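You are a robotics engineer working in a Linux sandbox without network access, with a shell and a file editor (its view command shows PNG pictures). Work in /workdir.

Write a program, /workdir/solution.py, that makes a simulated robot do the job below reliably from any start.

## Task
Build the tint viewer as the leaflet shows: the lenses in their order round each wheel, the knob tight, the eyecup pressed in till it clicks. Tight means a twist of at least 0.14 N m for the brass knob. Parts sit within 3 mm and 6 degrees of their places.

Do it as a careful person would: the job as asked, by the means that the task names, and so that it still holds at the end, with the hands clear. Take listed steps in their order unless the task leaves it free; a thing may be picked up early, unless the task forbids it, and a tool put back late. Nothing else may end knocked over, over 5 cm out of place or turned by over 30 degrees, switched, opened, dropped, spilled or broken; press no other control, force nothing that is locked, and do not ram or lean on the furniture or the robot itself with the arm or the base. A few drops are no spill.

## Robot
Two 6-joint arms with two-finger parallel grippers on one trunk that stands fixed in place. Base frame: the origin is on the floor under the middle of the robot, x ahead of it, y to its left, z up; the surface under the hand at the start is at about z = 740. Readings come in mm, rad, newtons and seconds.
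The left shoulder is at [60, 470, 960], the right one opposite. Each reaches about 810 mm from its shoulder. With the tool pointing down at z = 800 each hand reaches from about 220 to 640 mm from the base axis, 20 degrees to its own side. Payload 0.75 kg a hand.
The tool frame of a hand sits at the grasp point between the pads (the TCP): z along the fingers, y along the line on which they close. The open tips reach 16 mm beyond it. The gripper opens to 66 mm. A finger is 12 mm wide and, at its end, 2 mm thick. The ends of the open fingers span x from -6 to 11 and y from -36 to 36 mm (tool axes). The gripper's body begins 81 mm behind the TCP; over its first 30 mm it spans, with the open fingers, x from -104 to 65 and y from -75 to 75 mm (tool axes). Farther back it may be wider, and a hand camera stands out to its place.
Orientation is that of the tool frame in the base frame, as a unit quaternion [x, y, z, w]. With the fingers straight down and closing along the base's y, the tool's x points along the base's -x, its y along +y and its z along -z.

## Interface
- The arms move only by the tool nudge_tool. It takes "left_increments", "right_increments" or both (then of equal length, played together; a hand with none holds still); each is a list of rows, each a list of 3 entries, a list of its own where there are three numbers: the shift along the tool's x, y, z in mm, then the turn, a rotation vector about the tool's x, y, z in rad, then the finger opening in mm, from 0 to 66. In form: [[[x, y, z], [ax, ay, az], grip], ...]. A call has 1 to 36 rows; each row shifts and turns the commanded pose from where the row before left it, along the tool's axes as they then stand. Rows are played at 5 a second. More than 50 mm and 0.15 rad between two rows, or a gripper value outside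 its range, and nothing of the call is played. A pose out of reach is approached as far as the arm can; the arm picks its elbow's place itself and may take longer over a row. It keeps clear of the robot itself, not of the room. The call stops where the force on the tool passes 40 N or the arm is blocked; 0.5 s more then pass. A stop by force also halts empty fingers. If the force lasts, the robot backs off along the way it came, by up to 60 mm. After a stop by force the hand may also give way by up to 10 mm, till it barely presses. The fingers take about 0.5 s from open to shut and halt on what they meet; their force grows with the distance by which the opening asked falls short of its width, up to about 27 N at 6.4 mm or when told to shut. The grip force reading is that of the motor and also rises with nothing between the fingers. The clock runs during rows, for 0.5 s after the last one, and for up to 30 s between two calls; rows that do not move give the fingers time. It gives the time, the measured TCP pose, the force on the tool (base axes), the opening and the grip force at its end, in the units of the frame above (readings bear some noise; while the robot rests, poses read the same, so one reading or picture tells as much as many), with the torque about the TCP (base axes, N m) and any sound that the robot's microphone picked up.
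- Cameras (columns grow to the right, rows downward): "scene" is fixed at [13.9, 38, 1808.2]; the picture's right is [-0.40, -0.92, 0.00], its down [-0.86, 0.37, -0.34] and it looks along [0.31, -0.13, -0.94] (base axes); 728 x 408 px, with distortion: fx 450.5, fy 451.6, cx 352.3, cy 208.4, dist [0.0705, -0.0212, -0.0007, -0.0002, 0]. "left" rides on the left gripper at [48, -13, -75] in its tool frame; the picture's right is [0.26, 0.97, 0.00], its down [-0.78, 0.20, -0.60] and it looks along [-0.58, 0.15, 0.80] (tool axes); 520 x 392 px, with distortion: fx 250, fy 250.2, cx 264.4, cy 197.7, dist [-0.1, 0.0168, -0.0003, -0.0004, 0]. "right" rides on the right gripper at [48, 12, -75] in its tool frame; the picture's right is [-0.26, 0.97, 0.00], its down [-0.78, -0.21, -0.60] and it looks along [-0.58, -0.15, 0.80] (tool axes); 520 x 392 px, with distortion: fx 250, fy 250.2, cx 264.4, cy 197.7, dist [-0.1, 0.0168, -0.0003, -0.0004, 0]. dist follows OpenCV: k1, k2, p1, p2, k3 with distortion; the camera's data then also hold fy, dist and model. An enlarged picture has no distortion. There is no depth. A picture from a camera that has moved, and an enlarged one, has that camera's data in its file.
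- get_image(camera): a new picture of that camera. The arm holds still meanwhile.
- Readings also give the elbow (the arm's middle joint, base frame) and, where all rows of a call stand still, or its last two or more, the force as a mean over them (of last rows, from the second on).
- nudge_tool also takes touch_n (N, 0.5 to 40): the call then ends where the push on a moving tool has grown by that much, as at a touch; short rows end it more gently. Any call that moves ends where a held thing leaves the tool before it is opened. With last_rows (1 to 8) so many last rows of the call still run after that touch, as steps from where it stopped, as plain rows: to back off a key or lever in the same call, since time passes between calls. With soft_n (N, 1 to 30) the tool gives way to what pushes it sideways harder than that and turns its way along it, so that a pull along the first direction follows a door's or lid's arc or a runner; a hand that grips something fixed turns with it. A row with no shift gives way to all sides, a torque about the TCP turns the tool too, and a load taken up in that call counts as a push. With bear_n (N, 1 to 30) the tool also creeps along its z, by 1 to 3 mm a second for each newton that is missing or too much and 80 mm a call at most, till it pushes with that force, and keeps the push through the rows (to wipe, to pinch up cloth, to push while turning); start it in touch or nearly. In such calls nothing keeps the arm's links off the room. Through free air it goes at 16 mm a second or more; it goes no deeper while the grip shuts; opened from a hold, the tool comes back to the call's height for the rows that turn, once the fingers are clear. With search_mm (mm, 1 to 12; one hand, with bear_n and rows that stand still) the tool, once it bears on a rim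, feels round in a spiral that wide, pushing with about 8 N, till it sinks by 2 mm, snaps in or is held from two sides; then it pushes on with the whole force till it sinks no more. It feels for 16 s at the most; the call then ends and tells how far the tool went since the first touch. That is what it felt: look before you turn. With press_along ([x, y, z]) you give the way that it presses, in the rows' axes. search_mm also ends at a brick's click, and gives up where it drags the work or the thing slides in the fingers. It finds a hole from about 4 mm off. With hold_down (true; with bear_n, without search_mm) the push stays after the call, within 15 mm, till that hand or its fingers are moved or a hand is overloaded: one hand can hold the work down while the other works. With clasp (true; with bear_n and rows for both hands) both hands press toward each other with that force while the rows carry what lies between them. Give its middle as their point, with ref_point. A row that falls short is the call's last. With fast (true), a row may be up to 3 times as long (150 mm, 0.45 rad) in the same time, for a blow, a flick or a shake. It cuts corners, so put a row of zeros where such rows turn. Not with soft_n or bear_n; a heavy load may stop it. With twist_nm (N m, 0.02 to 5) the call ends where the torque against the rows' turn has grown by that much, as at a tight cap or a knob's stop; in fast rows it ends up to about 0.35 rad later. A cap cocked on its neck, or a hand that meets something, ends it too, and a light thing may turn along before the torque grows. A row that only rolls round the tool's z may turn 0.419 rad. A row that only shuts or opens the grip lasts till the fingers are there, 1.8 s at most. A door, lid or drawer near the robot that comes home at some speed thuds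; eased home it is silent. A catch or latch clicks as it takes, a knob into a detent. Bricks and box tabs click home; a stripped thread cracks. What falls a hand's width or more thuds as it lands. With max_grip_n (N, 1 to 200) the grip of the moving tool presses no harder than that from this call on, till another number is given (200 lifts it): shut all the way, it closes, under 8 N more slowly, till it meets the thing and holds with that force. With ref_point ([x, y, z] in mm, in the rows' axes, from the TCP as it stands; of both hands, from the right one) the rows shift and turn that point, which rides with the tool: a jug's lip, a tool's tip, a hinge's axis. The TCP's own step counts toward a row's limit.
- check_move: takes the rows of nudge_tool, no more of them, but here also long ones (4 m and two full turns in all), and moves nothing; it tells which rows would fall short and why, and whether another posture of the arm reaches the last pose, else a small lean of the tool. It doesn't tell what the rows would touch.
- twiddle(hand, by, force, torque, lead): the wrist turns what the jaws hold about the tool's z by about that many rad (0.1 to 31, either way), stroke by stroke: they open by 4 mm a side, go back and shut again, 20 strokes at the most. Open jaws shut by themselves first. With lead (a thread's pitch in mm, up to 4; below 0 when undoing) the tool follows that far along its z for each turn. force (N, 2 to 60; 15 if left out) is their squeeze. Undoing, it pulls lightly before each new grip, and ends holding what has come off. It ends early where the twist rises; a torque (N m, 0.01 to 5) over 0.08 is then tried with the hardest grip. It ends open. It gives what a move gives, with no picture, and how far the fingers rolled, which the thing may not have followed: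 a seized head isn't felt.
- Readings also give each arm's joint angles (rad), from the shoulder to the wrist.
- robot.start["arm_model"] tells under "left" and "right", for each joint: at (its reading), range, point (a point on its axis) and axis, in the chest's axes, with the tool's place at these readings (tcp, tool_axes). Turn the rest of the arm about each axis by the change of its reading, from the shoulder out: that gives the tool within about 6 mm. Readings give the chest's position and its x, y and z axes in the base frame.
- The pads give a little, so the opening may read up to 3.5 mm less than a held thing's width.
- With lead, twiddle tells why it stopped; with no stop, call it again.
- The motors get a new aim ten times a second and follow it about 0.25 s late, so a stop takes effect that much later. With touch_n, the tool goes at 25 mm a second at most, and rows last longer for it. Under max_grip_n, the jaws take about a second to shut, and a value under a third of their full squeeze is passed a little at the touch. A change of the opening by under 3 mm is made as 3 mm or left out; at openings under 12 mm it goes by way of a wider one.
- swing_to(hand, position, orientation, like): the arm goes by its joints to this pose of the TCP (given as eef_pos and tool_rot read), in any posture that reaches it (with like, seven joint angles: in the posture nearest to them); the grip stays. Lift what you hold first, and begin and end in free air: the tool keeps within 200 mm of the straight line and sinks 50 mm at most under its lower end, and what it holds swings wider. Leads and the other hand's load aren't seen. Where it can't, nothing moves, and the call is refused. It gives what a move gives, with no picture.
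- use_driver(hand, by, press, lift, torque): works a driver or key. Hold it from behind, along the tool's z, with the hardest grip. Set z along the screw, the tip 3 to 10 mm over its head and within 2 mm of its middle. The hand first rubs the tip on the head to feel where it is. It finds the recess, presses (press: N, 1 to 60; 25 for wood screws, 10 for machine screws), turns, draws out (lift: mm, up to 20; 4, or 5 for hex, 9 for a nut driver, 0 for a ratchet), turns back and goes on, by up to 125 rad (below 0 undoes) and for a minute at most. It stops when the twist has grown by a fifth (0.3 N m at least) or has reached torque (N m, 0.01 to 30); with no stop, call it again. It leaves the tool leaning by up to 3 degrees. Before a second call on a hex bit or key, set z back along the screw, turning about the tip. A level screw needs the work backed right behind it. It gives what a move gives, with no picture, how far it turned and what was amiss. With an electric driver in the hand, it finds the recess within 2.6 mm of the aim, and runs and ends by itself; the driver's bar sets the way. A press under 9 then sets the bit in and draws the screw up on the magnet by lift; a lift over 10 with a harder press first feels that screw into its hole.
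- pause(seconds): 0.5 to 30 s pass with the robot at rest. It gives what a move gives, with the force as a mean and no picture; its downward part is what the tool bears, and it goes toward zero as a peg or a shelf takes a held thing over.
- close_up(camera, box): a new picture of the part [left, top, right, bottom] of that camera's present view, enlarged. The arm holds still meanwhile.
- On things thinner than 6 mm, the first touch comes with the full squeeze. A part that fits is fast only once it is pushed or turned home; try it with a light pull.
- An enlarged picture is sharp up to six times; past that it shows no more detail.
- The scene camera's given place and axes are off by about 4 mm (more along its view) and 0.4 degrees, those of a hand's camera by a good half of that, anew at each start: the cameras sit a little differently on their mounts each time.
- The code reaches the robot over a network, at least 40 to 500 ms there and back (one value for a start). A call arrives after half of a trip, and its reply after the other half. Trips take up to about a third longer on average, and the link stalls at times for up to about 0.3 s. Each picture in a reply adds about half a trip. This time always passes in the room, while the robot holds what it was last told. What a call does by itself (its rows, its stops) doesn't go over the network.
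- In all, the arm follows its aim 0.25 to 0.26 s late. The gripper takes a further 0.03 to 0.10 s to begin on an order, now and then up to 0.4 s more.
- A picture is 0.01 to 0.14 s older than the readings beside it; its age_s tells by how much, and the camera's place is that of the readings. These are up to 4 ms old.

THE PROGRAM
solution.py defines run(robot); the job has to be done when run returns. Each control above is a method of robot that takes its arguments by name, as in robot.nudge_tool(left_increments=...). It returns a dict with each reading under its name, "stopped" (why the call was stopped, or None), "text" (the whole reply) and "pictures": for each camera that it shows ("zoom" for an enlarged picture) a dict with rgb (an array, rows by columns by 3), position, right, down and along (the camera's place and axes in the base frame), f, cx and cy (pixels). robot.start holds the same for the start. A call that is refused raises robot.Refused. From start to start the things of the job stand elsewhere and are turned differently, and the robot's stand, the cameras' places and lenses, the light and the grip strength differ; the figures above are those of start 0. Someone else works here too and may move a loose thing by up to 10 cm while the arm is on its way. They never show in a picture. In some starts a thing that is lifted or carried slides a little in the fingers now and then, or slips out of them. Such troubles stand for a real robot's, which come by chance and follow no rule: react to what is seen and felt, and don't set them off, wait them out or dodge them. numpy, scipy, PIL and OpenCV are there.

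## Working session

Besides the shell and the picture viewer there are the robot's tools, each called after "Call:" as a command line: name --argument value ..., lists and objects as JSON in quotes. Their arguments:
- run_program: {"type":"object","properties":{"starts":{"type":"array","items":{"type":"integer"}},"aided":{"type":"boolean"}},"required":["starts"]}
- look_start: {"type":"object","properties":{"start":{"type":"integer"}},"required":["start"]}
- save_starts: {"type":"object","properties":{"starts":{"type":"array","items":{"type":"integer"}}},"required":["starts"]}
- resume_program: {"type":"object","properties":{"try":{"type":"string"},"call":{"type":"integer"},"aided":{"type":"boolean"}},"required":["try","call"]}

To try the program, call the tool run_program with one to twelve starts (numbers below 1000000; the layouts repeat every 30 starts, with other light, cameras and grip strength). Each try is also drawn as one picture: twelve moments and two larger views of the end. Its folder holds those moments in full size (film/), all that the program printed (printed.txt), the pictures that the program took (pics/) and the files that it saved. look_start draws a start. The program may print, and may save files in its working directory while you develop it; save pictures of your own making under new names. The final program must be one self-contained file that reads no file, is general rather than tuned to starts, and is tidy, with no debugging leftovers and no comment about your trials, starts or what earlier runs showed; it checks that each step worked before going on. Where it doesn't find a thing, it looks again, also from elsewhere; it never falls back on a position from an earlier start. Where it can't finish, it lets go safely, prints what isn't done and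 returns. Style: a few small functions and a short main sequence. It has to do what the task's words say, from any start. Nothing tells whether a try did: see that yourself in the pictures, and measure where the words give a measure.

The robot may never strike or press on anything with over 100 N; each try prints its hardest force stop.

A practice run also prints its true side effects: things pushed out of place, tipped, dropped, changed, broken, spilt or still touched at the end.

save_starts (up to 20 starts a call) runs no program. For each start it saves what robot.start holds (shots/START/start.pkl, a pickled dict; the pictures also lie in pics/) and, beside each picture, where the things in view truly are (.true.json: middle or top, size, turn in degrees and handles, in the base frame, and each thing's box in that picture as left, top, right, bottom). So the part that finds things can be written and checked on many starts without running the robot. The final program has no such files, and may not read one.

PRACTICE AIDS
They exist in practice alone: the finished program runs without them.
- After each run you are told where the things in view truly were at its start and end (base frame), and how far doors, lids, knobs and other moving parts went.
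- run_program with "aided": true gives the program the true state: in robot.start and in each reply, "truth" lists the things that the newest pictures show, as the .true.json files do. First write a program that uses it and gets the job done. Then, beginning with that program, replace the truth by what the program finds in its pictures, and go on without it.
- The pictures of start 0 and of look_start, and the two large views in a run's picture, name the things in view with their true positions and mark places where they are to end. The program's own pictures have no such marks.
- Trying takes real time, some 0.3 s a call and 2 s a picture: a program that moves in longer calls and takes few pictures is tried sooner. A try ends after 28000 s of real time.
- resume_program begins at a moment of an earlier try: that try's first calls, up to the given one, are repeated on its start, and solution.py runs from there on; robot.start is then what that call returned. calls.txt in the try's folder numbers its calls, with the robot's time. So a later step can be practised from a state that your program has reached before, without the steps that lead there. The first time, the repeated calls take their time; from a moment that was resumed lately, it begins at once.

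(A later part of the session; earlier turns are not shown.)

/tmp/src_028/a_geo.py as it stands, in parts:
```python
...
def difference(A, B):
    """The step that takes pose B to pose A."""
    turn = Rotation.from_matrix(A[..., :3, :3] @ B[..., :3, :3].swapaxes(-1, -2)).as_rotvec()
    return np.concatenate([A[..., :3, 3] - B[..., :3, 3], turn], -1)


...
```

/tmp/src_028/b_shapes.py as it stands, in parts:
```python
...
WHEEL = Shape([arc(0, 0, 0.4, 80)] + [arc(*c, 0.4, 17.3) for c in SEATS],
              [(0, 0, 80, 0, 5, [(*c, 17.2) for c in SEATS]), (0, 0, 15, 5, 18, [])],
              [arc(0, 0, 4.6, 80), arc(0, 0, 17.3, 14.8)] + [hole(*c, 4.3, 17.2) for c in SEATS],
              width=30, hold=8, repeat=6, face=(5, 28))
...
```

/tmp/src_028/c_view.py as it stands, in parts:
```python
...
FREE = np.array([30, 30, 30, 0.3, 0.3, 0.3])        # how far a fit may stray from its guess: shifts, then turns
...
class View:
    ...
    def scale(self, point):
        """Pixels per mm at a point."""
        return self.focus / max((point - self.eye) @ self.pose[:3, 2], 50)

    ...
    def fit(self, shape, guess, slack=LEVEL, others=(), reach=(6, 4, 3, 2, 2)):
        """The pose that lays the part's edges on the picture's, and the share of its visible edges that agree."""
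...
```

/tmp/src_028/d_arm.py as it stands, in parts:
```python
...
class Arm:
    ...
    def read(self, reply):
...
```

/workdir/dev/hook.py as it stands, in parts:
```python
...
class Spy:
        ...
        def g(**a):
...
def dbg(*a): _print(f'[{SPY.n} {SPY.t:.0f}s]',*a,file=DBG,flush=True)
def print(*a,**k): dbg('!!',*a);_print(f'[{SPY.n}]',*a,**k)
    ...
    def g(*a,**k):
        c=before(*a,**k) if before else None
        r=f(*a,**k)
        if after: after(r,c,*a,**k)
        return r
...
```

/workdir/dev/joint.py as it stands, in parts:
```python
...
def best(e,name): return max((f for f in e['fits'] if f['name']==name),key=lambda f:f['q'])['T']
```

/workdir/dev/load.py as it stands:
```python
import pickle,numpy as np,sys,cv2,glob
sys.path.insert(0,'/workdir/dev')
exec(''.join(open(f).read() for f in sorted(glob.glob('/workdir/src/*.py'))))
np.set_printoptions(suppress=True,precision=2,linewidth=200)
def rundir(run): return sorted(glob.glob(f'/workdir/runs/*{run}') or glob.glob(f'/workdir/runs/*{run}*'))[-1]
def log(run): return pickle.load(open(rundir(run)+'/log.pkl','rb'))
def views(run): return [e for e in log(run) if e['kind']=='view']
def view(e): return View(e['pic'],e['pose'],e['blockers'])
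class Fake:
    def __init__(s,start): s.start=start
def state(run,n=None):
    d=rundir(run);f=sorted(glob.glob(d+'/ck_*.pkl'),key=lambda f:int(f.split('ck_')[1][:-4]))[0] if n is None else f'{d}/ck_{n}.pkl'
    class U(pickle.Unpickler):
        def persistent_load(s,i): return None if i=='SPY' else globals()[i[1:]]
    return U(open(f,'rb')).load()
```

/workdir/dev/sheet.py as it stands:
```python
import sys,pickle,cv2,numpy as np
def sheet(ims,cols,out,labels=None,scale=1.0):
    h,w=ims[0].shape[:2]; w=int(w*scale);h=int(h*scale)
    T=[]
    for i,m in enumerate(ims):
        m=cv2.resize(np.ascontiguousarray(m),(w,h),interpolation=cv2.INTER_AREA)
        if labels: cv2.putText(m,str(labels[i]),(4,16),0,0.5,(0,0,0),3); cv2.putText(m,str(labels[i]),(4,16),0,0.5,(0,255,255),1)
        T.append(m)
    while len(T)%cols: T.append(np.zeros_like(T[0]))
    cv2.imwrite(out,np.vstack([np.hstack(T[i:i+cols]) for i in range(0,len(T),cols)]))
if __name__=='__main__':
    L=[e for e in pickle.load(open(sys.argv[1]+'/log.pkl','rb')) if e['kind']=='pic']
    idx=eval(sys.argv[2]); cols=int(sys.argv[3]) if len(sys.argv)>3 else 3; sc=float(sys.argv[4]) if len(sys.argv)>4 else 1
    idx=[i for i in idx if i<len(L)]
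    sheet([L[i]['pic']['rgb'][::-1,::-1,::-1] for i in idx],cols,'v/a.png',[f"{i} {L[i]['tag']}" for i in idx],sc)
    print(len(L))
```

View /workdir/v/b.png

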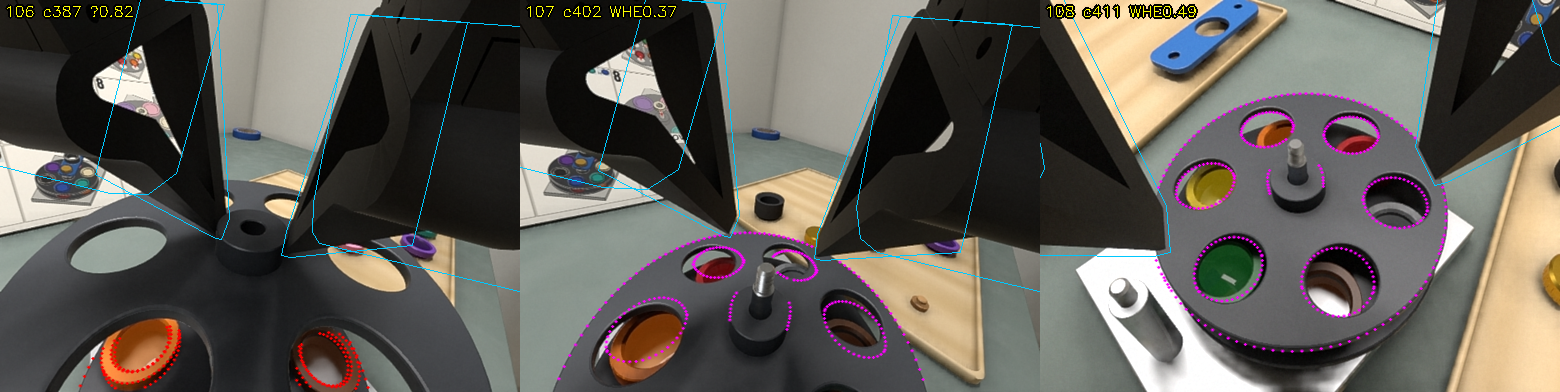

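View /workdir/v/a.png

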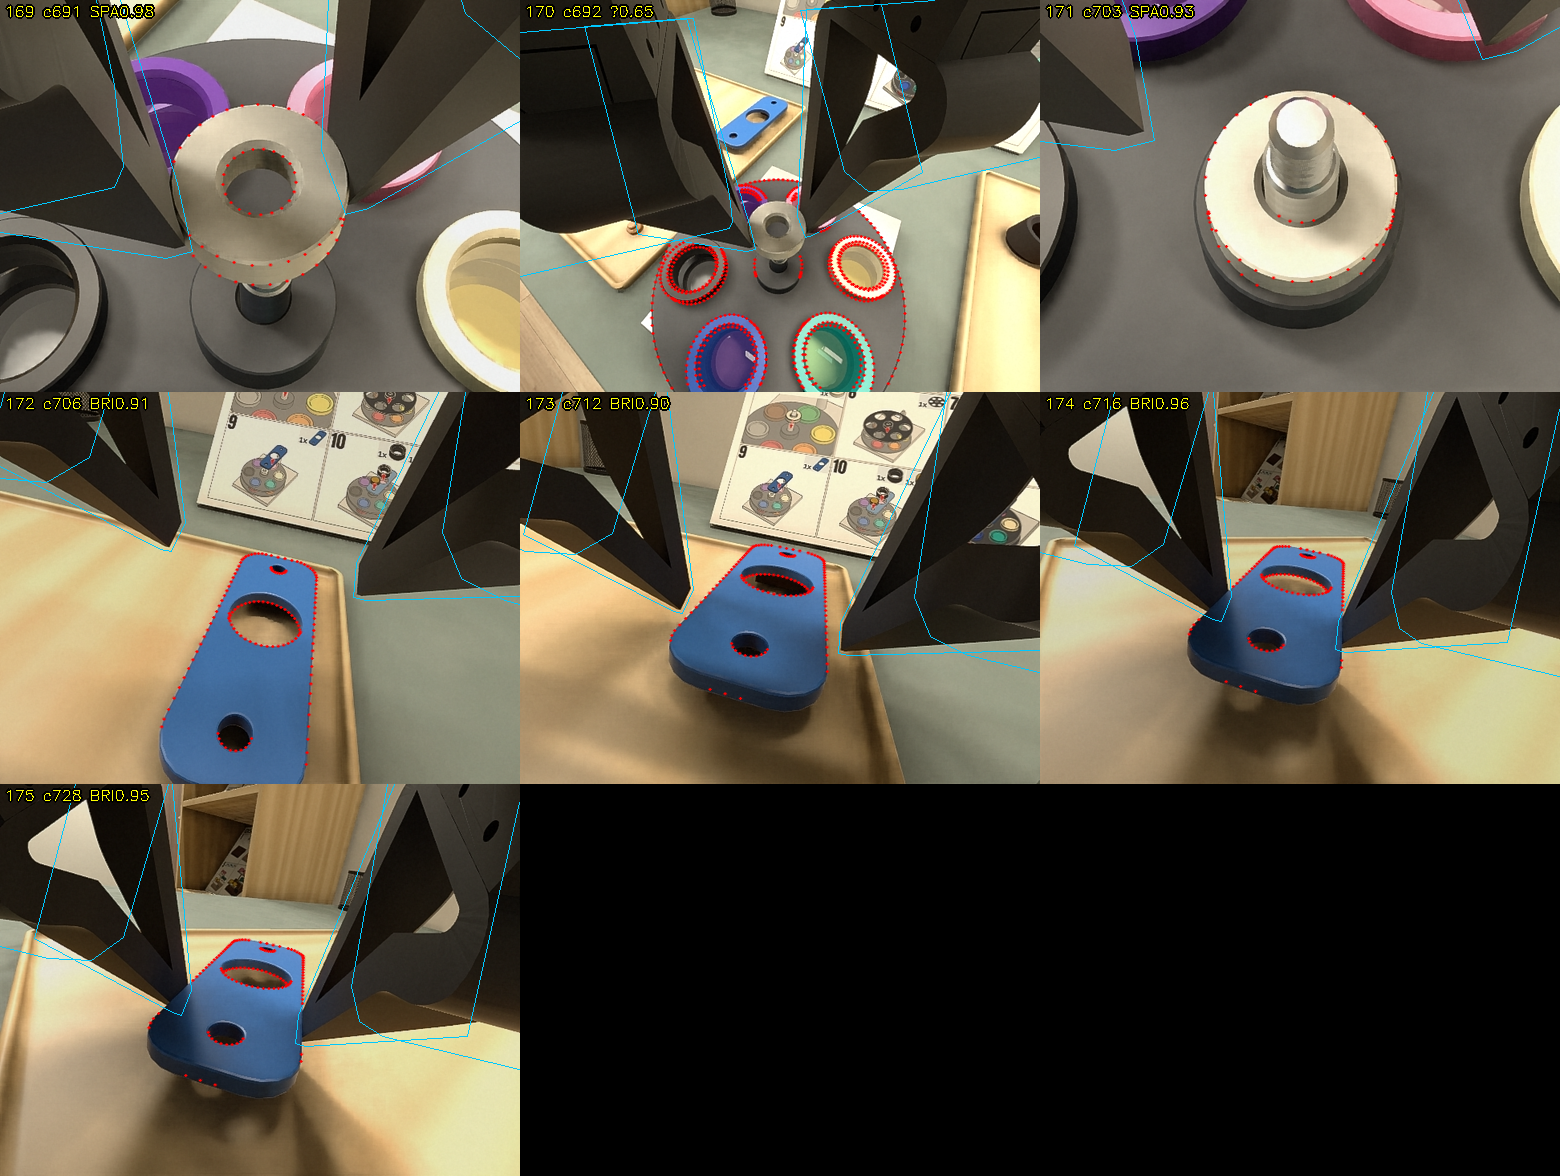

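```bash
cd /workdir && python3 - <<'EOF'
import re,glob,numpy as np
for f in sorted(glob.glob('/workdir/runs/028_*/dbg.txt')):
    for l in open(f):
        if 'checkpoint' in l: st=l.split('checkpoint')[1].strip()
        if 'route' in l: lean=l.split('route')[1].split('from')[0]+('STOP' if 'STOPOVER' in l else '')
        if ' lower ' in l and ('W' in l or 'wheel' in st or 'bridge' in st) and 'failed' not in l: print(f[22:26],st[5:],lean,l.split('lower')[1].strip()[:170])
EOF
sed -n '/tightening/,$p' runs/028_start13/dbg.txt | cut -c1-150 | tail -n +14| head -50
```

```text
t0/d 3 spacer  right lean 0.0 facing 60 51  82>82.4(0.2) 76>76.7(0.8) 70>71.1(0.4) 64>67.0(0.2) W64>64.9(0.4) 58>57.9(0.9) 43>43.5(0.9) 28>27.1(1.0) 13>13.4(1.0) -2>1.6(0.9) | [-0.8 -0.3  1.6] [-0.1  0.2  0.1]
t0/d 5 wheel  left lean 0.3 facing -60 -70  74>72.3(1.5) 74>74.3(1.8) 68>64.2(1.7) 62>62.4(0.6) 56>59.7(0.9) W56>53.0(0.6) 50>49.8(1.0) 35>34.4(0.7) 20>20.0(0.7) 5>4.2(0.5) -2>1.5(0.1) | [0.1 0.  1.5] [-0.  -0.1  0
t0/d 13 spacer  right lean 0.07 facing 60 20  56>55.6(0.6) 50>49.7(0.7) 44>42.5(0.8) 38>40.5(0.7) 32>35.6(0.9) W32>34.6(0.7) 17>16.9(0.6) 2>2.2(0.4) -2>0.8(0.4) | [0.3 0.1 0.8] [ 0.  -0.1  0.2]
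t0/d 15 wheel  right lean 0.0 facing 0 50  48>47.2(1.3) 48>47.2(1.0) 42>40.4(0.6) 36>34.1(1.4) 30>30.0(1.3) 24>24.0(0.7) 9>7.8(0.8) -2>0.3(1.0) | [ 0.4 -0.9  0.3] [-0.1  0.  -0. ]
t0/d 24 bridge  left lean 0.5 facing 0 -9  22>21.7(2.4) 22>21.5(0.1) 16>16.2(0.4) 10>9.8(0.6) 4>3.3(0.5) -2>0.2(0.3) | [-0.3 -0.1  0.2] [0.  0.1 0.1]
t13/ 5 wheel  right lean 0.0 facing 15 21  74>74.4(0.3) 68>64.8(1.4) 62>61.3(1.3) 56>59.3(0.2) W56>54.2(0.3) 50>49.6(0.5) 35>35.2(0.5) 20>17.8(0.4) 5>5.4(0.3) -2>2.0(0.3) | [-0.2 -0.2  2. ] [-0.   0.   0.1]
t13/ 15 wheel  left lean 0.0 facing -14 -69  48>49.1(1.1) 42>38.9(0.9) 36>35.2(0.4) 30>28.7(0.2) 24>24.9(0.6) 9>9.0(0.5) -2>0.9(0.5) | [-0.4 -0.4  0.9] [-0.1 -0.1 -0.1]
t13/ 24 bridge  left lean 0.07 facing 0 6  22>22.3(1.5) 22>22.3(1.3) 16>15.6(0.8) 10>10.0(0.1) 4>4.4(0.9) -2>0.4(0.9) | [0.5 0.8 0.4] [ 0.  -0.   0.4]
t17/ 3 spacer  right lean 0.0 facing 30 44  82>81.3(0.4) 76>75.4(0.8) 70>71.3(0.3) 64>67.2(0.9) W64>63.3(0.5) 58>56.2(0.7) 43>44.3(0.7) 28>28.3(0.4) 13>13.7(0.5) -2>1.4(0.6) | [-0.4  0.5  1.4] [-0.2  0.1  0.1]
t17/ 5 wheel  right lean 0.0 facing 0 44  74>73.0(0.2) 68>65.7(0.2) 62>65.5(0.3) W62>60.5(0.2) 56>55.1(0.7) 50>47.8(0.8) 35>34.6(0.7) 20>20.9(0.5) 5>3.7(0.8) -2>1.5(0.4) | [-0.2  0.4  1.5] [-0.   0.1 -0.1]
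t17/ 13 spacer  left lean 0.5 facing 0 -61  56>56.7(1.1) 50>50.6(0.7) 44>44.8(0.5) 38>39.7(0.4) 32>39.2(0.9) W32>36.3(0.6) W32>34.7(0.8) 17>32.6(2.6) W17>15.0(1.2) 2>2.7(1.3) -2>-0.8(1.2) | [ 0.1 -1.2 -0.8] [-0.4 -
t17/ 15 wheel  left lean 0.5 facing 15 -61  48>52.0(0.8) 48>49.9(0.3) 42>38.7(1.1) 36>32.5(1.2) 30>32.6(0.7) 24>25.1(0.7) 9>23.8(1.7) W9>21.0(3.1) W9>17.0(5.1) W9>4.6(2.0) -2>-0.7(1.9) | [ 0.7 -1.7 -0.7] [-0.5 -0.3
t18/ 5 wheel  left lean 0.6 facing -75 -71  74>73.2(1.4) 74>70.7(1.1) 68>68.0(0.9) 62>60.9(0.3) 56>58.6(0.1) 50>58.0(1.2) W50>52.1(0.9) 35>51.5(2.3) W35>49.5(4.4) W35>46.2(4.6) W35>30.8(1.8) 20>21.3(1.8) 5>5.2(1.8)
t18/ 15 wheel  right lean 0.0 facing 0 64  48>48.4(0.2) 42>42.3(0.1) 36>36.8(0.2) 30>31.8(1.2) 24>25.4(1.3) 9>11.8(1.5) W9>8.2(1.1) -2>2.9(1.2) W-2>2.4(1.8) | [1.5 1.  2.4] [ 0.3 -0.2 -0.1]
t2/d 5 wheel  right lean 0.0 facing 15 79  74>72.3(1.2) 74>73.8(0.9) 68>67.5(1.4) 62>64.1(1.5) 56>56.5(0.4) 50>51.3(0.6) 35>37.0(0.8) 20>20.1(0.5) 5>5.9(0.4) -2>1.4(0.4) | [-0.3  0.3  1.4] [-0.   0.1  0. ]
t2/d 15 wheel  left lean 0.0 facing -14 -71  48>47.3(0.9) 42>45.0(0.8) W42>41.2(0.9) 36>36.5(0.8) 30>31.6(1.4) 24>24.4(1.5) 9>10.4(1.7) -2>2.5(1.9) | [-0.6 -1.8  2.5] [-0.5 -0.1  0. ]
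t2/d 24 bridge  left lean 0.21 facing 1 4  22>21.3(0.9) 16>16.8(1.6) 10>8.5(0.6) 4>5.2(0.2) -2>0.1(0.7) | [ 0.2 -0.6  0.1] [-0.1  0.  -0.1]
t3/d 5 wheel  left lean 0.21 facing -45 -50  74>74.1(1.0) 68>67.2(1.0) 62>61.6(0.9) 56>55.8(0.9) 50>49.2(0.3) 35>35.9(0.4) 20>19.5(0.7) 5>4.3(0.7) -2>1.3(0.5) | [-0.2  0.5  1.3] [0.1 0.2 0.1]
[642 1194s]   settle 0 [ 0.9 -0.4 -0.3] [ 0. -0.  0.]
[643 1196s]   grip 0 gap 29.4 [-0.7  0.6 -0.3] [ 0.1  0.  -0.1]
[644 1204s]   roll 2.50 twist 0.04 lag -0.010 [ 0.5   1.7  -0.99] [ 2.  -1.8 -0.2] 
[645 1205s]   grip 42 gap 42.3 [-0.3 -0.1 -0. ] [-0.   0.1 -0.5]
[647 1209s]   sight KNOB [ 0.4  1.7 -1. ] [0. 0. 0.] 0.86
[648 1211s]   settle 0 [-0.6 -1.  -0.3] [-0. -0.  0.]
[649 1213s]   grip 0 gap 29.4 [ 0.5  0.7 -1.4] [-0. -0.  0.]
[650 1222s]   roll 2.50 twist 0.06 lag -0.016 [-0.28  1.45  0.  ] [-2.1  2.  -4.5] 
[651 1224s]   grip 42 gap 42.0 [-0.1 -0.   0.4] [ 0.   0.  -0.8]
[653 1227s]   sight KNOB [-0.8  1.2 -1. ] [0. 0. 0.] 0.88
[654 1230s]   settle 0 [ 0.4  0.3 -0. ] [-0.  -0.1  0. ]
[655 1232s]   grip 0 gap 29.4 [-0.3  0.  -0. ] [ 0.  0. -0.]
[656 1240s]   roll 2.50 twist 0.08 lag -0.016 [-0.06  0.35 -0.2 ] [ 1.5 -2.8 -0.6] 
[657 1242s]   grip 42 gap 42.3 [-0.6  1.1 -0.1] [ 0.3  0.2 -0.4]
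[659 1245s]   sight KNOB [-0.3  0.3 -1.1] [0. 0. 0.] 0.85
[660 1248s]   settle 0 [ 0.7 -0.6  0.1] [-0.1 -0.2 -0.1]
[661 1250s]   grip 0 gap 29.4 [-0.5  1.2 -2.3] [0.4 0.2 0. ]
[662 1258s]   roll 2.50 twist 0.02 lag -0.013 [-0.15 -0.41 -1.1 ] [-1.4  1.6  5.5] 
[663 1260s]   grip 42 gap 42.3 [ 0.1 -0.3 -0. ] [-0.1  0.  -0.2]
[665 1264s]   sight KNOB [ 0.1 -0.2 -1. ] [0. 0. 0.] 0.85
[666 1266s]   settle 0 [-0.2  0.5 -0.3] [0.1 0.  0. ]
[667 1268s]   grip 0 gap 29.4 [ 0.1 -0.   0.1] [-0.1  0.   0. ]
[668 1276s]   roll 2.50 twist 0.05 lag -0.011 [ 0.16  0.15 -0.19] [ 2.5 -2.9 -2. ] 
[669 1278s]   grip 42 gap 42.3 [ 0.5 -0.   1. ] [-0.  -0.1 -0.2]
[671 1282s]   sight KNOB [-0.1  0.2 -0.9] [0. 0. 0.] 0.84
[672 1284s]   settle 0 [ 0.7 -0.3  0.7] [-0.2 -0.2 -0. ]
[673 1286s]   grip 0 gap 29.4 [-0.7  0.2 -0.9] [0.2 0.  0. ]
[674 1289s]   STOP nudge_tool stopped in row 11 (left hand): the torque grew by the amount asked; the commanded pose is now the measured one
[674 1289s]   TEXT stopped in row 11 (left hand): the torque grew by the amount asked; the commanded pose is now the measured one ['stopped in row 11 
[674 1289s]   roll -0.37 twist -0.14 lag 0.000 [ 0.16  0.33 -0.67] [ 1.3 -1.2 -1.6] stopped in row 11 (left hand): the torque grew by the amount asked
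[675 1291s]   grip 0 gap 29.1 [-0.1  0.  -0.1] [-0.   0.1  0.2]
[676 1292s]   roll -0.32 twist 0.2 lag -0.050 [-0.    0.09 -0.  ] [ 0.3  0.1 -5.2] 
[677 1293s]   roll -0.27 twist 0.19 lag -0.049 [-0.09 -0.01 -0.01] [ 0.5 -1.3 -6.6] 
[678 1294s]   roll -0.22 twist 0.2 lag -0.049 [0.01 0.03 0.02] [ 0.3 -1.4 -6.9] 
[679 1295s]   roll -0.17 twist 0.24 lag -0.055 [-0.1   0.08 -0.  ] [-0.6 -1.5 -6.9] 
[680 1297s]   roll -0.12 twist 0.26 lag -0.054 [-0.01  0.11 -0.01] [-0.6  0.  -6.5] 
[681 1298s]   roll -0.07 twist 0.26 lag -0.053 [-0.  0. -0.] [ 1.4 -0.4 -6.3] 
[682 1299s]   roll -0.02 twist 0.28 lag -0.060 [-0.09 -0.    0.  ] [ 0.7 -0.9 -6.5] 
[683 1300s]   roll 0.03 twist 0.21 lag -0.055 [-0.03  0.24  0.02] [-1.4  2.1 -4.2] 
[684 1301s]   roll 0.08 twist 0.2 lag -0.049 [ 0.49 -0.48 -0.23] [ 1.5 -2.5  5.1] 
[685 1303s]   grip 42 gap 41.7 [-0.2 -0.3 -0.1] [-0.1  0.   0. ]
[689 1308s]   sight KNOB [-1.3  4.1  0.4] [-0. -0. -0.] 0.9
[689 1308s] !! tightening the knob: it is tight before it is down
[695 1316s]   work [-0.9  3.2  0.1] [ 0.   0.  -1.5] post -1.2 wheel 0.1 [0.65, 0.62]
[697 1319s]   sight KNOB [ 0.4 -0.9 -0.2] [ 0.  0. -0.] 0.93
[701 1326s]   settle 2 [-0.4  0.7 -1.5] [ 0.2  0.1 -0. ]
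[702 1328s]   grip 0 gap 29.4 [ 0.2 -0.5  0.9] [-0.1 -0.1  0.1]
[703 1330s]   STOP nudge_tool stopped in row 2 (left hand): the torque grew by the amount asked; the commanded pose is now the measured one
[703 1330s]   TEXT stopped in row 2 (left hand): the torque grew by the amount asked; the commanded pose is now the measured one ['stopped in row 2 (l
[703 1330s]   roll -2.57 twist 0.0 lag 0.000 [0.   0.49 0.18] [-1.6  2.7 -1. ] stopped in row 2 (left hand): the torque grew by the amount asked; the 
```

```bash
cd /workdir && python3 - <<'EOF'
import json,glob,numpy as np,cv2,sys
sys.path.insert(0,'dev')
from sheet import sheet
ims=[];lab=[]
for s in range(20):
    J=json.load(open(f'shots/{s}/pics/000_scene.true.json'))
    J=J if isinstance(J,list) else J.get('things',J)
    b=[t for t in J if 'base' in t['name']][0]; w=[t for t in J if 'wheel' in t['name']]
    print(s,{k:b[k] for k in b if k in('middle','turn','turn_deg','turned')},[t['middle'][:2] for t in w])
    if s in(0,3,13,17,18,7): ims.append(cv2.imread(f'shots/{s}/pics/000_scene.png'));lab.append(str(s))
sheet(ims,2,'v/a.png',lab,1)
EOF
ls runs/020_start3 | head -20
```

```text
calls.txt
ck_727.pkl
dbg.txt
film
film.png
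log.pkl
pics
printed.txt
solution.pyTraceback (most recent call last):
  File "<stdin>", line 9, in <module>
KeyError: 'middle'
```

View /workdir/v/a.png

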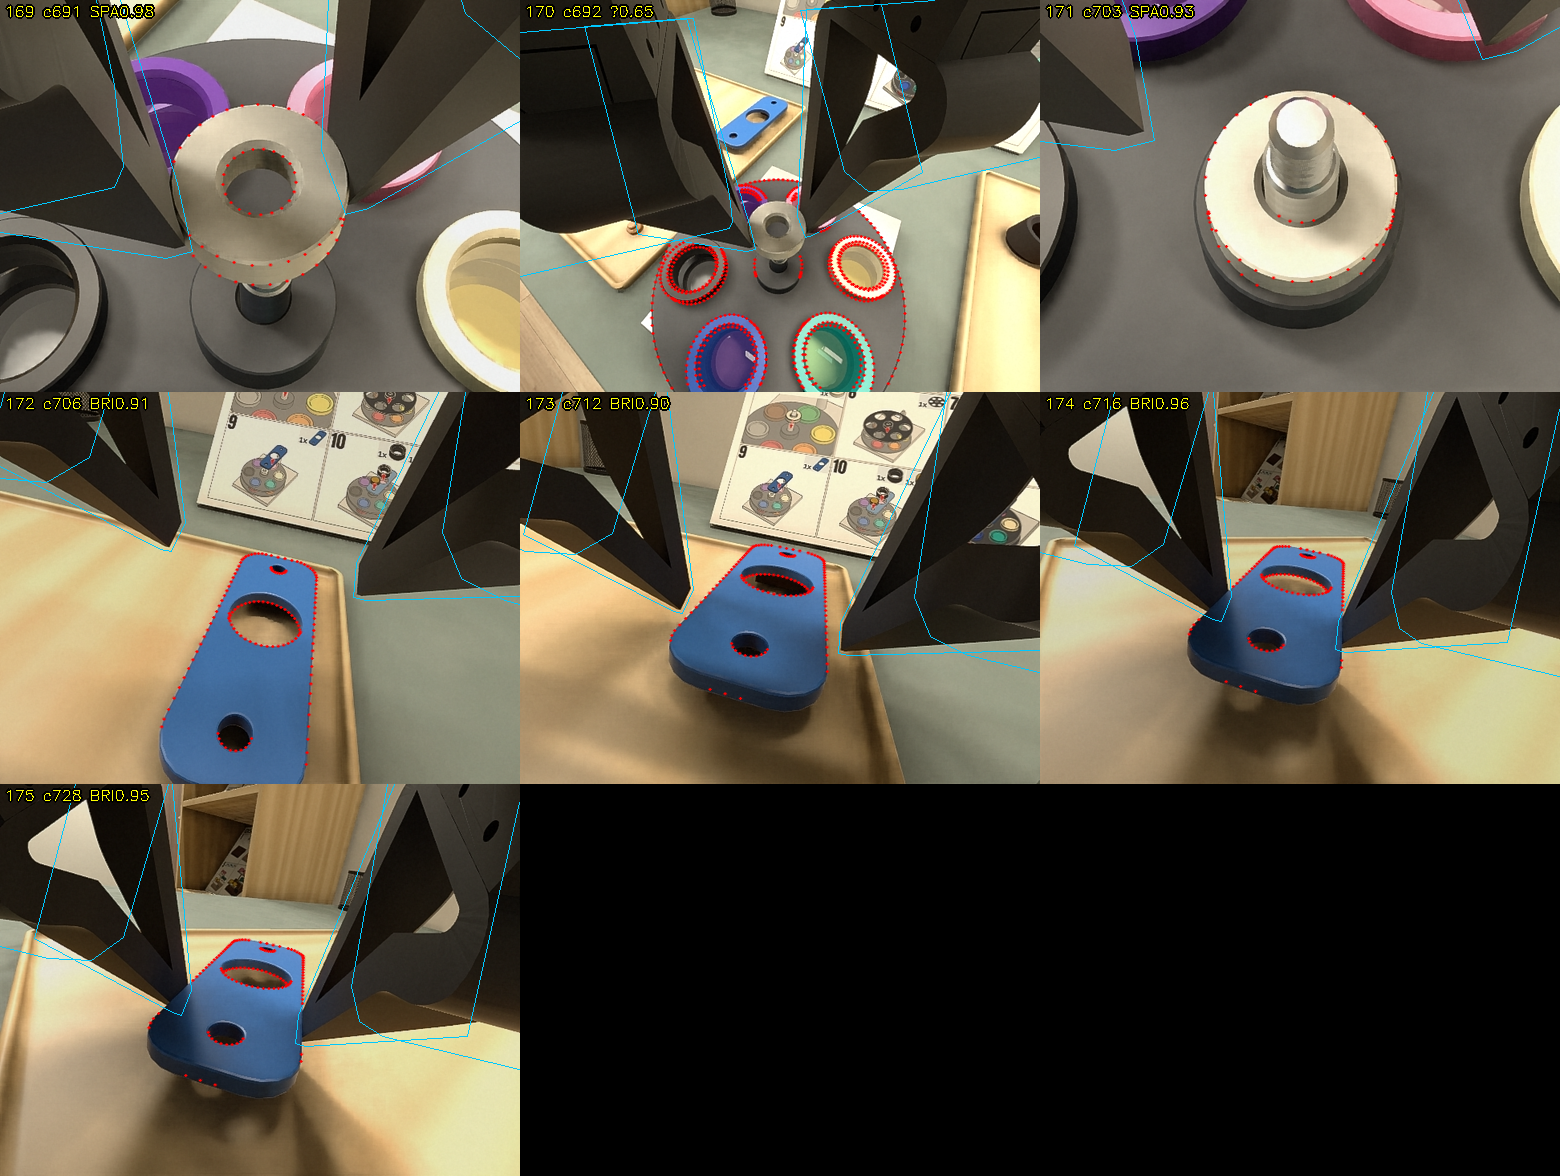

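```bash
cd /workdir && python3 -c "
import json;J=json.load(open('shots/0/pics/000_scene.true.json'));print(str(J)[:500])"; python3 - <<'EOF'
import json,glob,numpy as np,cv2,sys
sys.path.insert(0,'dev')
from sheet import sheet
ims=[];lab=[]
for s in range(20):
    J=json.load(open(f'shots/{s}/pics/000_scene.true.json'))
    J=J if isinstance(J,list) else J.get('things',J)
    f=lambda t:[v for k,v in t.items() if k not in('name','size','box','handles') and 'size' not in k and 'box' not in k]
    print(s,[f(t) for t in J if 'base' in t['name']],[f(t)[0][:2] for t in J if 'wheel' in t['name']])
    if s in(0,13,17,18): ims.append(cv2.imread(f'shots/{s}/pics/000_scene.png'));lab.append(str(s))
sheet(ims,2,'v/a.png',lab,1)
EOF
```

```text
{'time_s': 0.0, 'things': [{'name': 'tint viewer base', 'centre': [463.0, -158.0, 787.0], 'size': [150.0, 190.0, 95.0], 'yaw': -91.0, 'tilt': 0, 'foot_top_z': [740.0, 835.0], 'box': [315, 127, 397, 212]}, {'name': 'white spacer', 'centre': [289.0, 34.0, 755.0], 'size': [26.0, 26.0, 8.0], 'yaw': -90.0, 'tilt': 0, 'foot_top_z': [751.0, 759.0], 'box': [304, 253, 315, 264]}, {'name': 'white spacer', 'centre': [359.0, 34.0, 755.0], 'size': [26.0, 26.0, 8.0], 'yaw': -90.0, 'tilt': 0, 'foot_top_z': [75
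0 [[[463.0, -158.0, 787.0], -91.0, 0, [740.0, 835.0]]] [[483.0, 180.0], [483.0, -440.0]]
1 [[[460.0, -31.0, 787.0], 82.0, 0, [740.0, 835.0]]] [[533.0, 280.0], [533.0, -340.0]]
2 [[[506.0, 1.0, 787.0], -84.0, 0, [740.0, 835.0]]] [[533.0, 326.0], [533.0, -290.0]]
3 [[[520.0, -65.0, 787.0], -84.0, 0, [740.0, 835.0]]] [[533.0, 230.0], [533.0, -390.0]]
4 [[[459.0, -62.0, 787.0], -98.0, 0, [740.0, 835.0]]] [[531.0, 238.0], [533.0, -390.0]]
5 [[[474.0, -2.0, 787.0], -94.0, 0, [740.0, 835.0]]] [[532.0, 325.0], [533.0, -290.0]]
6 [[[448.0, 49.0, 787.0], -87.0, 0, [740.0, 835.0]]] [[533.0, 380.0], [533.0, -240.0]]
7 [[[520.0, -74.0, 787.0], -103.0, 0, [740.0, 835.0]]] [[533.0, 230.0], [533.0, -390.0]]
8 [[[475.0, -73.0, 787.0], -77.0, 0, [740.0, 835.0]]] [[530.0, 237.0], [533.0, -390.0]]
9 [[[388.0, 70.0, 787.0], -93.0, 0, [740.0, 835.0]]] [[483.0, 380.0], [483.0, -240.0]]
10 [[[426.0, 21.0, 787.0], -179.0, 0, [740.0, 835.0]]] [[483.0, 330.0], [483.0, -290.0]]
11 [[[501.0, 3.0, 787.0], -97.0, 0, [740.0, 835.0]]] [[533.0, 330.0], [533.0, -290.0]]
12 [[[505.0, -57.0, 787.0], -91.0, 0, [740.0, 835.0]]] [[533.0, 230.0], [533.0, -390.0]]
13 [[[500.0, 23.0, 787.0], -84.0, 0, [740.0, 835.0]]] [[533.0, 330.0], [533.0, -290.0]]
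14 [[[477.0, -37.0, 787.0], -79.0, 0, [740.0, 835.0]]] [[487.0, 280.0], [481.0, -344.0]]
15 [[[480.0, -27.0, 787.0], -96.0, 0, [740.0, 835.0]]] [[583.0, 280.0], [583.0, -340.0]]
16 [[[518.0, 38.0, 787.0], -89.0, 0, [740.0, 835.0]]] [[583.0, 330.0], [583.0, -290.0]]
17 [[[495.0, -15.0, 787.0], 82.0, 0, [740.0, 835.0]]] [[583.0, 280.0], [583.0, -347.0]]
18 [[[501.0, -114.0, 787.0], -83.0, 0, [740.0, 835.0]]] [[583.0, 180.0], [583.0, -440.0]]
19 [[[550.0, -20.0, 787.0], -86.0, 0, [740.0, 835.0]]] [[583.0, 280.0], [585.0, -333.0]]
```

View /workdir/v/a.png

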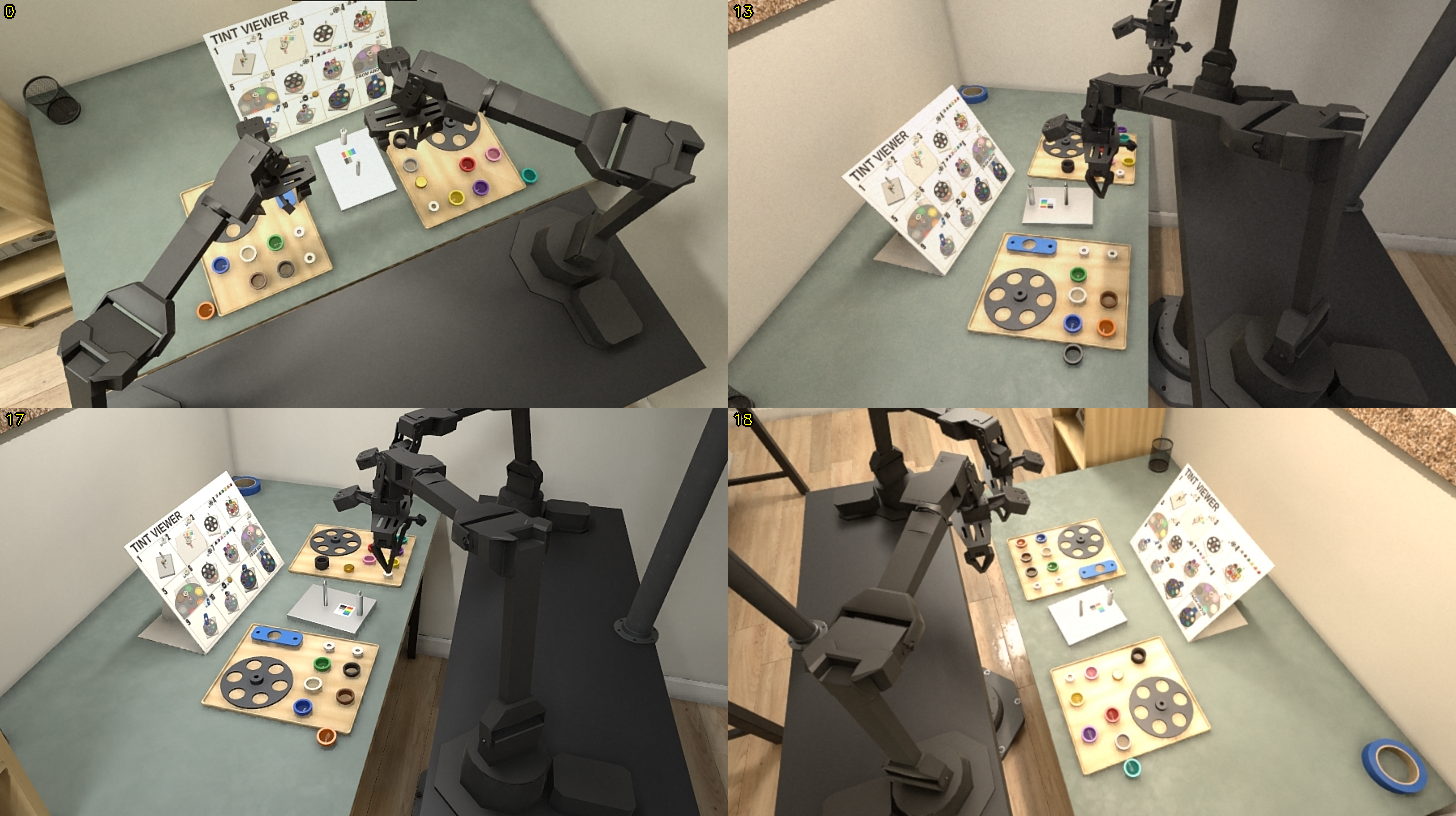

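```bash
cd /workdir && python3 - <<'EOF'
import json,numpy as np,cv2,sys
sys.path.insert(0,'dev')
from sheet import sheet
ims=[];lab=[]
for s in range(0,20,1):
    C=json.load(open(f'shots/{s}/pics/000_scene.json'));J=json.load(open(f'shots/{s}/pics/000_scene.true.json'))['things']
    w=[t['centre'] for t in J if 'wheel' in t['name']];x0=w[1][0]-75-165;y0=w[1][1]+310
    im=cv2.imread(f'shots/{s}/pics/000_scene.png')
    X,Y=np.meshgrid(x0+np.arange(-120,40,1.),y0+np.arange(-200,200,2.))
    P=np.dstack([X,Y,740+0*X]).reshape(-1,3)-C['position'];R=np.array([C['right'],C['down'],C['along']])
    K=np.array([[C['f'],0,C['cx']],[0,C.get('fy',C['f']),C['cy']],[0,0,1]])
    u=cv2.projectPoints(P@R.T,np.zeros(3),np.zeros(3),K,np.array(C['dist'],float))[0].reshape(*X.shape,2).astype(np.float32)
    o=cv2.remap(im,u,None,1);o[::6,120]=(0,0,255);o[::6,70]=(255,0,0);ims.append(o);lab.append(str(s))
sheet(ims,10,'v/b.png',lab,1)
EOF
grep -n -B12 -A14 "not where it was" runs/028_start18/dbg.txt | cut -c1-150; grep -B9 -A9 "get round" runs/028_start13/dbg.txt | cut -c1-150; python3 dev/show.py 028_start18 "c[237,251,252,253,262,492,493]" 3 1
```

```text
95-[222 355s]   grip 0 gap 29.2 [-0.2 -0.1 -0.3] [0.1 0.2 0.2]
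96-[225 363s]   hold [1.4 0.2 0. ] [0.2 0.  0.4] 0.66 gap 29.2
97-[226 363s]   work [-0.8 -0.3  0.3] [ 0.   0.  -0.1] post -0.1 wheel 3.6 [0.67]
98-[228 368s]   settle 1 [-0.   1.1 -3.3] [ 0.2  0.1 -0.1]
99-[240 405s]   lower 74>73.2(1.4) 74>70.7(1.1) 68>68.0(0.9) 62>60.9(0.3) 56>58.6(0.1) 50>58.0(1.2) W50>52.1(0.9) 35>51.5(2.3) W35>49.5(4.4) W35>46.2(
100-[241 407s]   grip 39 gap 39.1 [ 0.4  0.2 -0. ] [ 0.1 -0.1  0. ]
101-[244 410s]   sight WHEEL [ 0.5 -1.3  1.3] [0.7 0.6 3.1] 0.59
102-[244 410s] == checkpoint step 6 green lens
103-[244 410s] route right lean 0.6 facing 60 -8 from [457.  99. 746.] to [ 476. -110.  764.] 
104-[247 421s]   sight LENS [-1.1 -2.2  0.1] [ 0.  -0.  -0.3] 0.92
105-[252 428s]   settle 0 [ 0.4 -0.8 -0.9] [-0.2  0.1 -0.2]
106-[253 428s]   sight LENS NONE 0.14
107:[253 428s] !! green lens: it is not where it was
108-[261 440s] inspect LENS [ 476. -110.  764.] 0.48 
109-[266 459s] inspect LENS [547. 116. 759.] 0.9 + [546. 116. 753.] tilt 0.0
110-[266 459s] route left lean 0.14 facing -45 -45 from [546. 116. 746.] to [447. 105. 745.] STOPOVER
111-[268 466s]   sight LENS [ 0.3 -0.  -0.3] [-0.  0.  0.] 0.94
112-[276 477s]   settle 3 [ 0.5 -0.6  1.4] [-0.1 -0.   0. ]
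113-[277 477s]   sight LENS [-0.1 -0.3 -0.5] [ 0.  0. -0.] 0.92
114-[278 479s]   grip 0 gap 38.2 [-0.2  0.2 -0.7] [-0.3 -0.2 -0. ]
115-[281 483s]   hold [0.4 0.3 0.2] [-0.  -0.1 -0.1] 0.9 gap 38.2
116-[282 485s]   settle 0 [ 0.1 -0.3 -1.5] [-0.3  0.   0.1]
117-[283 486s]   lower 3>1.5(0.3) -2>0.6(0.2) | [ 0.1 -0.2  0.6] [-0.  -0.1  0. ]
118-[284 489s]   grip 49 gap 49.4 [-0.6  0.4  0.1] [0.2 0.2 0. ]
119-[287 492s]   sight LENS [0.8 0.4 1. ] [-0. -0.  0.] 0.95
120-[287 492s] route right lean 0.6 facing 60 -8 from [447. 105. 746.] to [ 476. -110.  764.] 
121-[290 501s]   sight LENS [-0.2 -2.   0.6] [ 0. -0. -0.] 0.93
[106 213s] inspect LENS [189. 384. 745.] 0.01 
[112 225s] inspect LENS [ 353. -397.  745.] 0.93 + [ 352. -395.  751.] tilt 8.8
[112 225s] == checkpoint step 2 base
[115 231s]   work [ 1.4 -1.4  0. ] [0.  0.  0.1] post 0.1 wheel 6.6 [0.85]
[115 231s] work_place [-125.  -15.] [483.94  24.73 755.01] 6.6
[115 231s] work_place [-125.  -15.] [483.94  24.73 755.01] 6.6
[117 234s]   work [0.1 0.2 0.1] [ 0.  0. -0.] post -0.0 wheel 6.6 [0.88]
[133 259s]   settle 3 [-4.6  4.8 -4.9] [0.8 0.9 0.1]
[134 259s]   work [-1.5  1.3  0.7] [0.  0.  0.1] post 0.1 wheel 6.7 [0.75]
[134 259s] !! base: the fingers did not get round it
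[142 271s]   work [ 0.8 -0.1 -0.8] [ 0.  0. -0.] post -0.0 wheel 6.7 [0.9]
[142 271s] work_place [-125.  -15.] [483.35  26.05 754.98] 6.7
[142 271s] work_place [-125.  -15.] [483.35  26.05 754.98] 6.7
[144 274s]   work [-0.4  0.1  0.2] [0.  0.  0.1] post 0.1 wheel 6.8 [0.93]
[151 286s]   settle 1 [-0.6 -0.5  1.7] [-0.1  0.2  0. ]
[152 286s]   work [-0.1 -0.2  1. ] [0. 0. 0.] post 0.0 wheel 6.8 [0.83]
[153 288s]   grip 0 gap 9.6 [ 0.4  0.2 -0.1] [ 0.1 -0.1  0.2]
[162 304s]   grip 19 gap 19.8 [ 3.8  3.  -0.1] [0.1 0.  0.5]
[166 310s]   work [ 0.  -7.7  1. ] [-0.3 -0.2 -2.4] post -2.4 wheel 5.8 [0.9]
181
```

View /workdir/v/b.png

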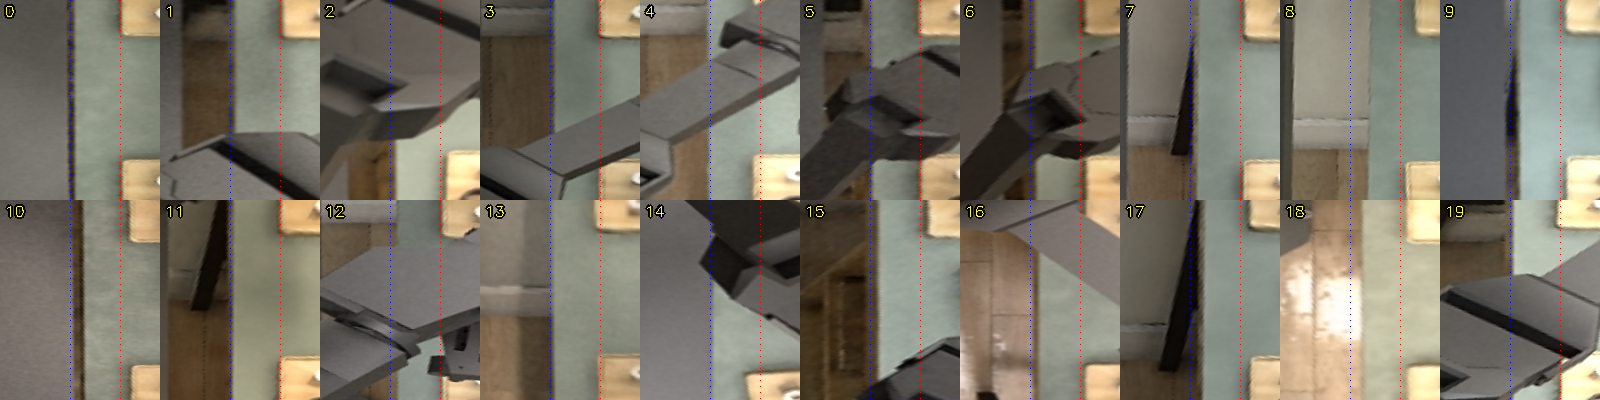

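View /workdir/v/a.png

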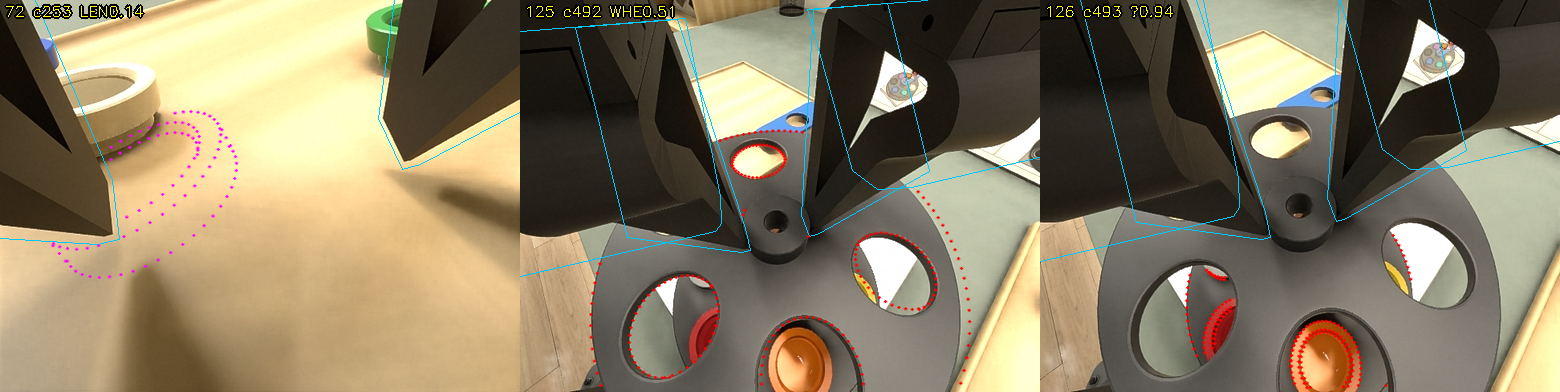

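```bash
cd /workdir && cat > /tmp/w.py <<'EOF'
exec(open('/workdir/dev/load.py').read())
import time
for run in ('028_start0','028_start2','028_start3','028_start13','028_start17','028_start18'):
    for e in views(run):
        F=[f for f in e['fits'] if f['name']=='WHEEL']
        if not F or e['n']<130: continue
        v=view(e);g=F[0]['guess'];best=max(F,key=lambda f:f['q']);out=[]
        for reach in ((6,4,3,2,2),(12,9,6,4,3,2,2),(20,14,10,7,5,3,2,2),(10,10,8,8,6,6,4,4,3,2,2)):
            t=time.time();T,q=v.fit(WHEEL,g,FREE,reach=reach);out.append(f'{q:.2f}')
        if best['q']<0.85: print(run[4:],e['n'],'logged %.2f'%best['q'],out,'scale %.1f'%v.scale(g[:3,3]),difference(T,best['T'])[:3],np.degrees(difference(T,best['T'])[3:]),'%.0f ms'%(1000*(time.time()-t)))
EOF
python3 /tmp/w.py
```

```text
start0 207 logged 0.83 ['0.79', '0.80', '0.79', '0.80'] scale 1.8 [ 0.   -0.01 -0.  ] [ 0.01 -0.   -0.  ] 23 ms
start0 409 logged 0.76 ['0.76', '0.76', '0.76', '0.76'] scale 1.8 [ 0.01 -0.05 -0.01] [ 0.23 -0.1  -0.  ] 23 ms
start2 183 logged 0.83 ['0.82', '0.82', '0.82', '0.83'] scale 2.1 [-0.01 -0.04  0.02] [ 0.14 -0.05  0.01] 20 ms
start2 198 logged 0.74 ['0.73', '0.73', '0.72', '0.72'] scale 1.8 [ 0.   -0.01 -0.  ] [ 0.01  0.01 -0.01] 21 ms
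start2 370 logged 0.52 ['0.52', '0.87', '0.87', '0.86'] scale 2.0 [ 0.62  1.03 -2.03] [-1.46 -1.77 -1.05] 19 ms
start2 383 logged 0.80 ['0.80', '0.80', '0.80', '0.79'] scale 1.8 [ 0. -0. -0.] [-0.  0.  0.] 20 ms
start3 179 logged 0.84 ['0.84', '0.84', '0.85', '0.85'] scale 2.0 [ 0. -0. -0.] [0. 0. 0.] 16 ms
start3 193 logged 0.80 ['0.80', '0.80', '0.80', '0.80'] scale 1.8 [-0.  0.  0.] [-0.01 -0.   -0.01] 21 ms
start13 212 logged 0.83 ['0.82', '0.82', '0.82', '0.82'] scale 2.1 [ 0.01 -0.1   0.01] [0.17 0.04 0.06] 19 ms
start13 216 logged 0.80 ['0.77', '0.77', '0.77', '0.78'] scale 2.1 [-0.01 -0.12  0.01] [ 0.19 -0.06  0.06] 19 ms
start13 231 logged 0.75 ['0.73', '0.73', '0.72', '0.74'] scale 1.8 [0.01 0.01 0.01] [-0.01  0.01 -0.01] 22 ms
start13 398 logged 0.81 ['0.81', '0.82', '0.82', '0.83'] scale 2.0 [-0.  0.  0.] [-0. -0.  0.] 20 ms
start13 410 logged 0.74 ['0.74', '0.73', '0.73', '0.75'] scale 1.8 [-0.03  0.02 -0.02] [-0.03 -0.06  0.05] 22 ms
start17 184 logged 0.79 ['0.79', '0.80', '0.79', '0.79'] scale 2.0 [ 0.  0. -0.] [-0. -0.  0.] 20 ms
start17 199 logged 0.76 ['0.75', '0.75', '0.75', '0.76'] scale 1.8 [0.01 0.01 0.01] [-0.01  0.01 -0.  ] 24 ms
start17 382 logged 0.83 ['0.83', '0.83', '0.83', '0.82'] scale 2.2 [-0. -0. -0.] [-0.    0.01  0.  ] 19 ms
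start17 386 logged 0.83 ['0.83', '0.83', '0.83', '0.83'] scale 2.2 [ 0.  0. -0.] [0. 0. 0.] 18 ms
start17 402 logged 0.37 ['0.35', '0.79', '0.79', '0.80'] scale 1.9 [-0.94  1.15  0.06] [-0.65 -0.61  6.81] 21 ms
start17 411 logged 0.49 ['0.20', '0.19', '0.24', '0.20'] scale 1.8 [-9.51 -3.9   3.55] [ -2.82   2.69 -10.55] 24 ms
start18 221 logged 0.65 ['0.65', '0.65', '0.66', '0.66'] scale 2.1 [0. 0. 0.] [-0.  0.  0.] 21 ms
start18 225 logged 0.66 ['0.64', '0.64', '0.64', '0.65'] scale 2.1 [ 0.    0.   -0.01] [0.02 0.01 0.  ] 19 ms
start18 244 logged 0.59 ['0.56', '0.55', '0.54', '0.55'] scale 1.8 [ 0.15 -0.07 -0.08] [0.   0.05 0.17] 21 ms
start18 492 logged 0.51 ['0.39', '0.87', '0.87', '0.87'] scale 2.1 [-0.57 -0.11 -1.82] [ 2.23  0.09 -0.69] 20 ms
start18 506 logged 0.80 ['0.80', '0.79', '0.79', '0.79'] scale 1.8 [-0. -0.  0.] [-0. -0.  0.] 22 ms
```

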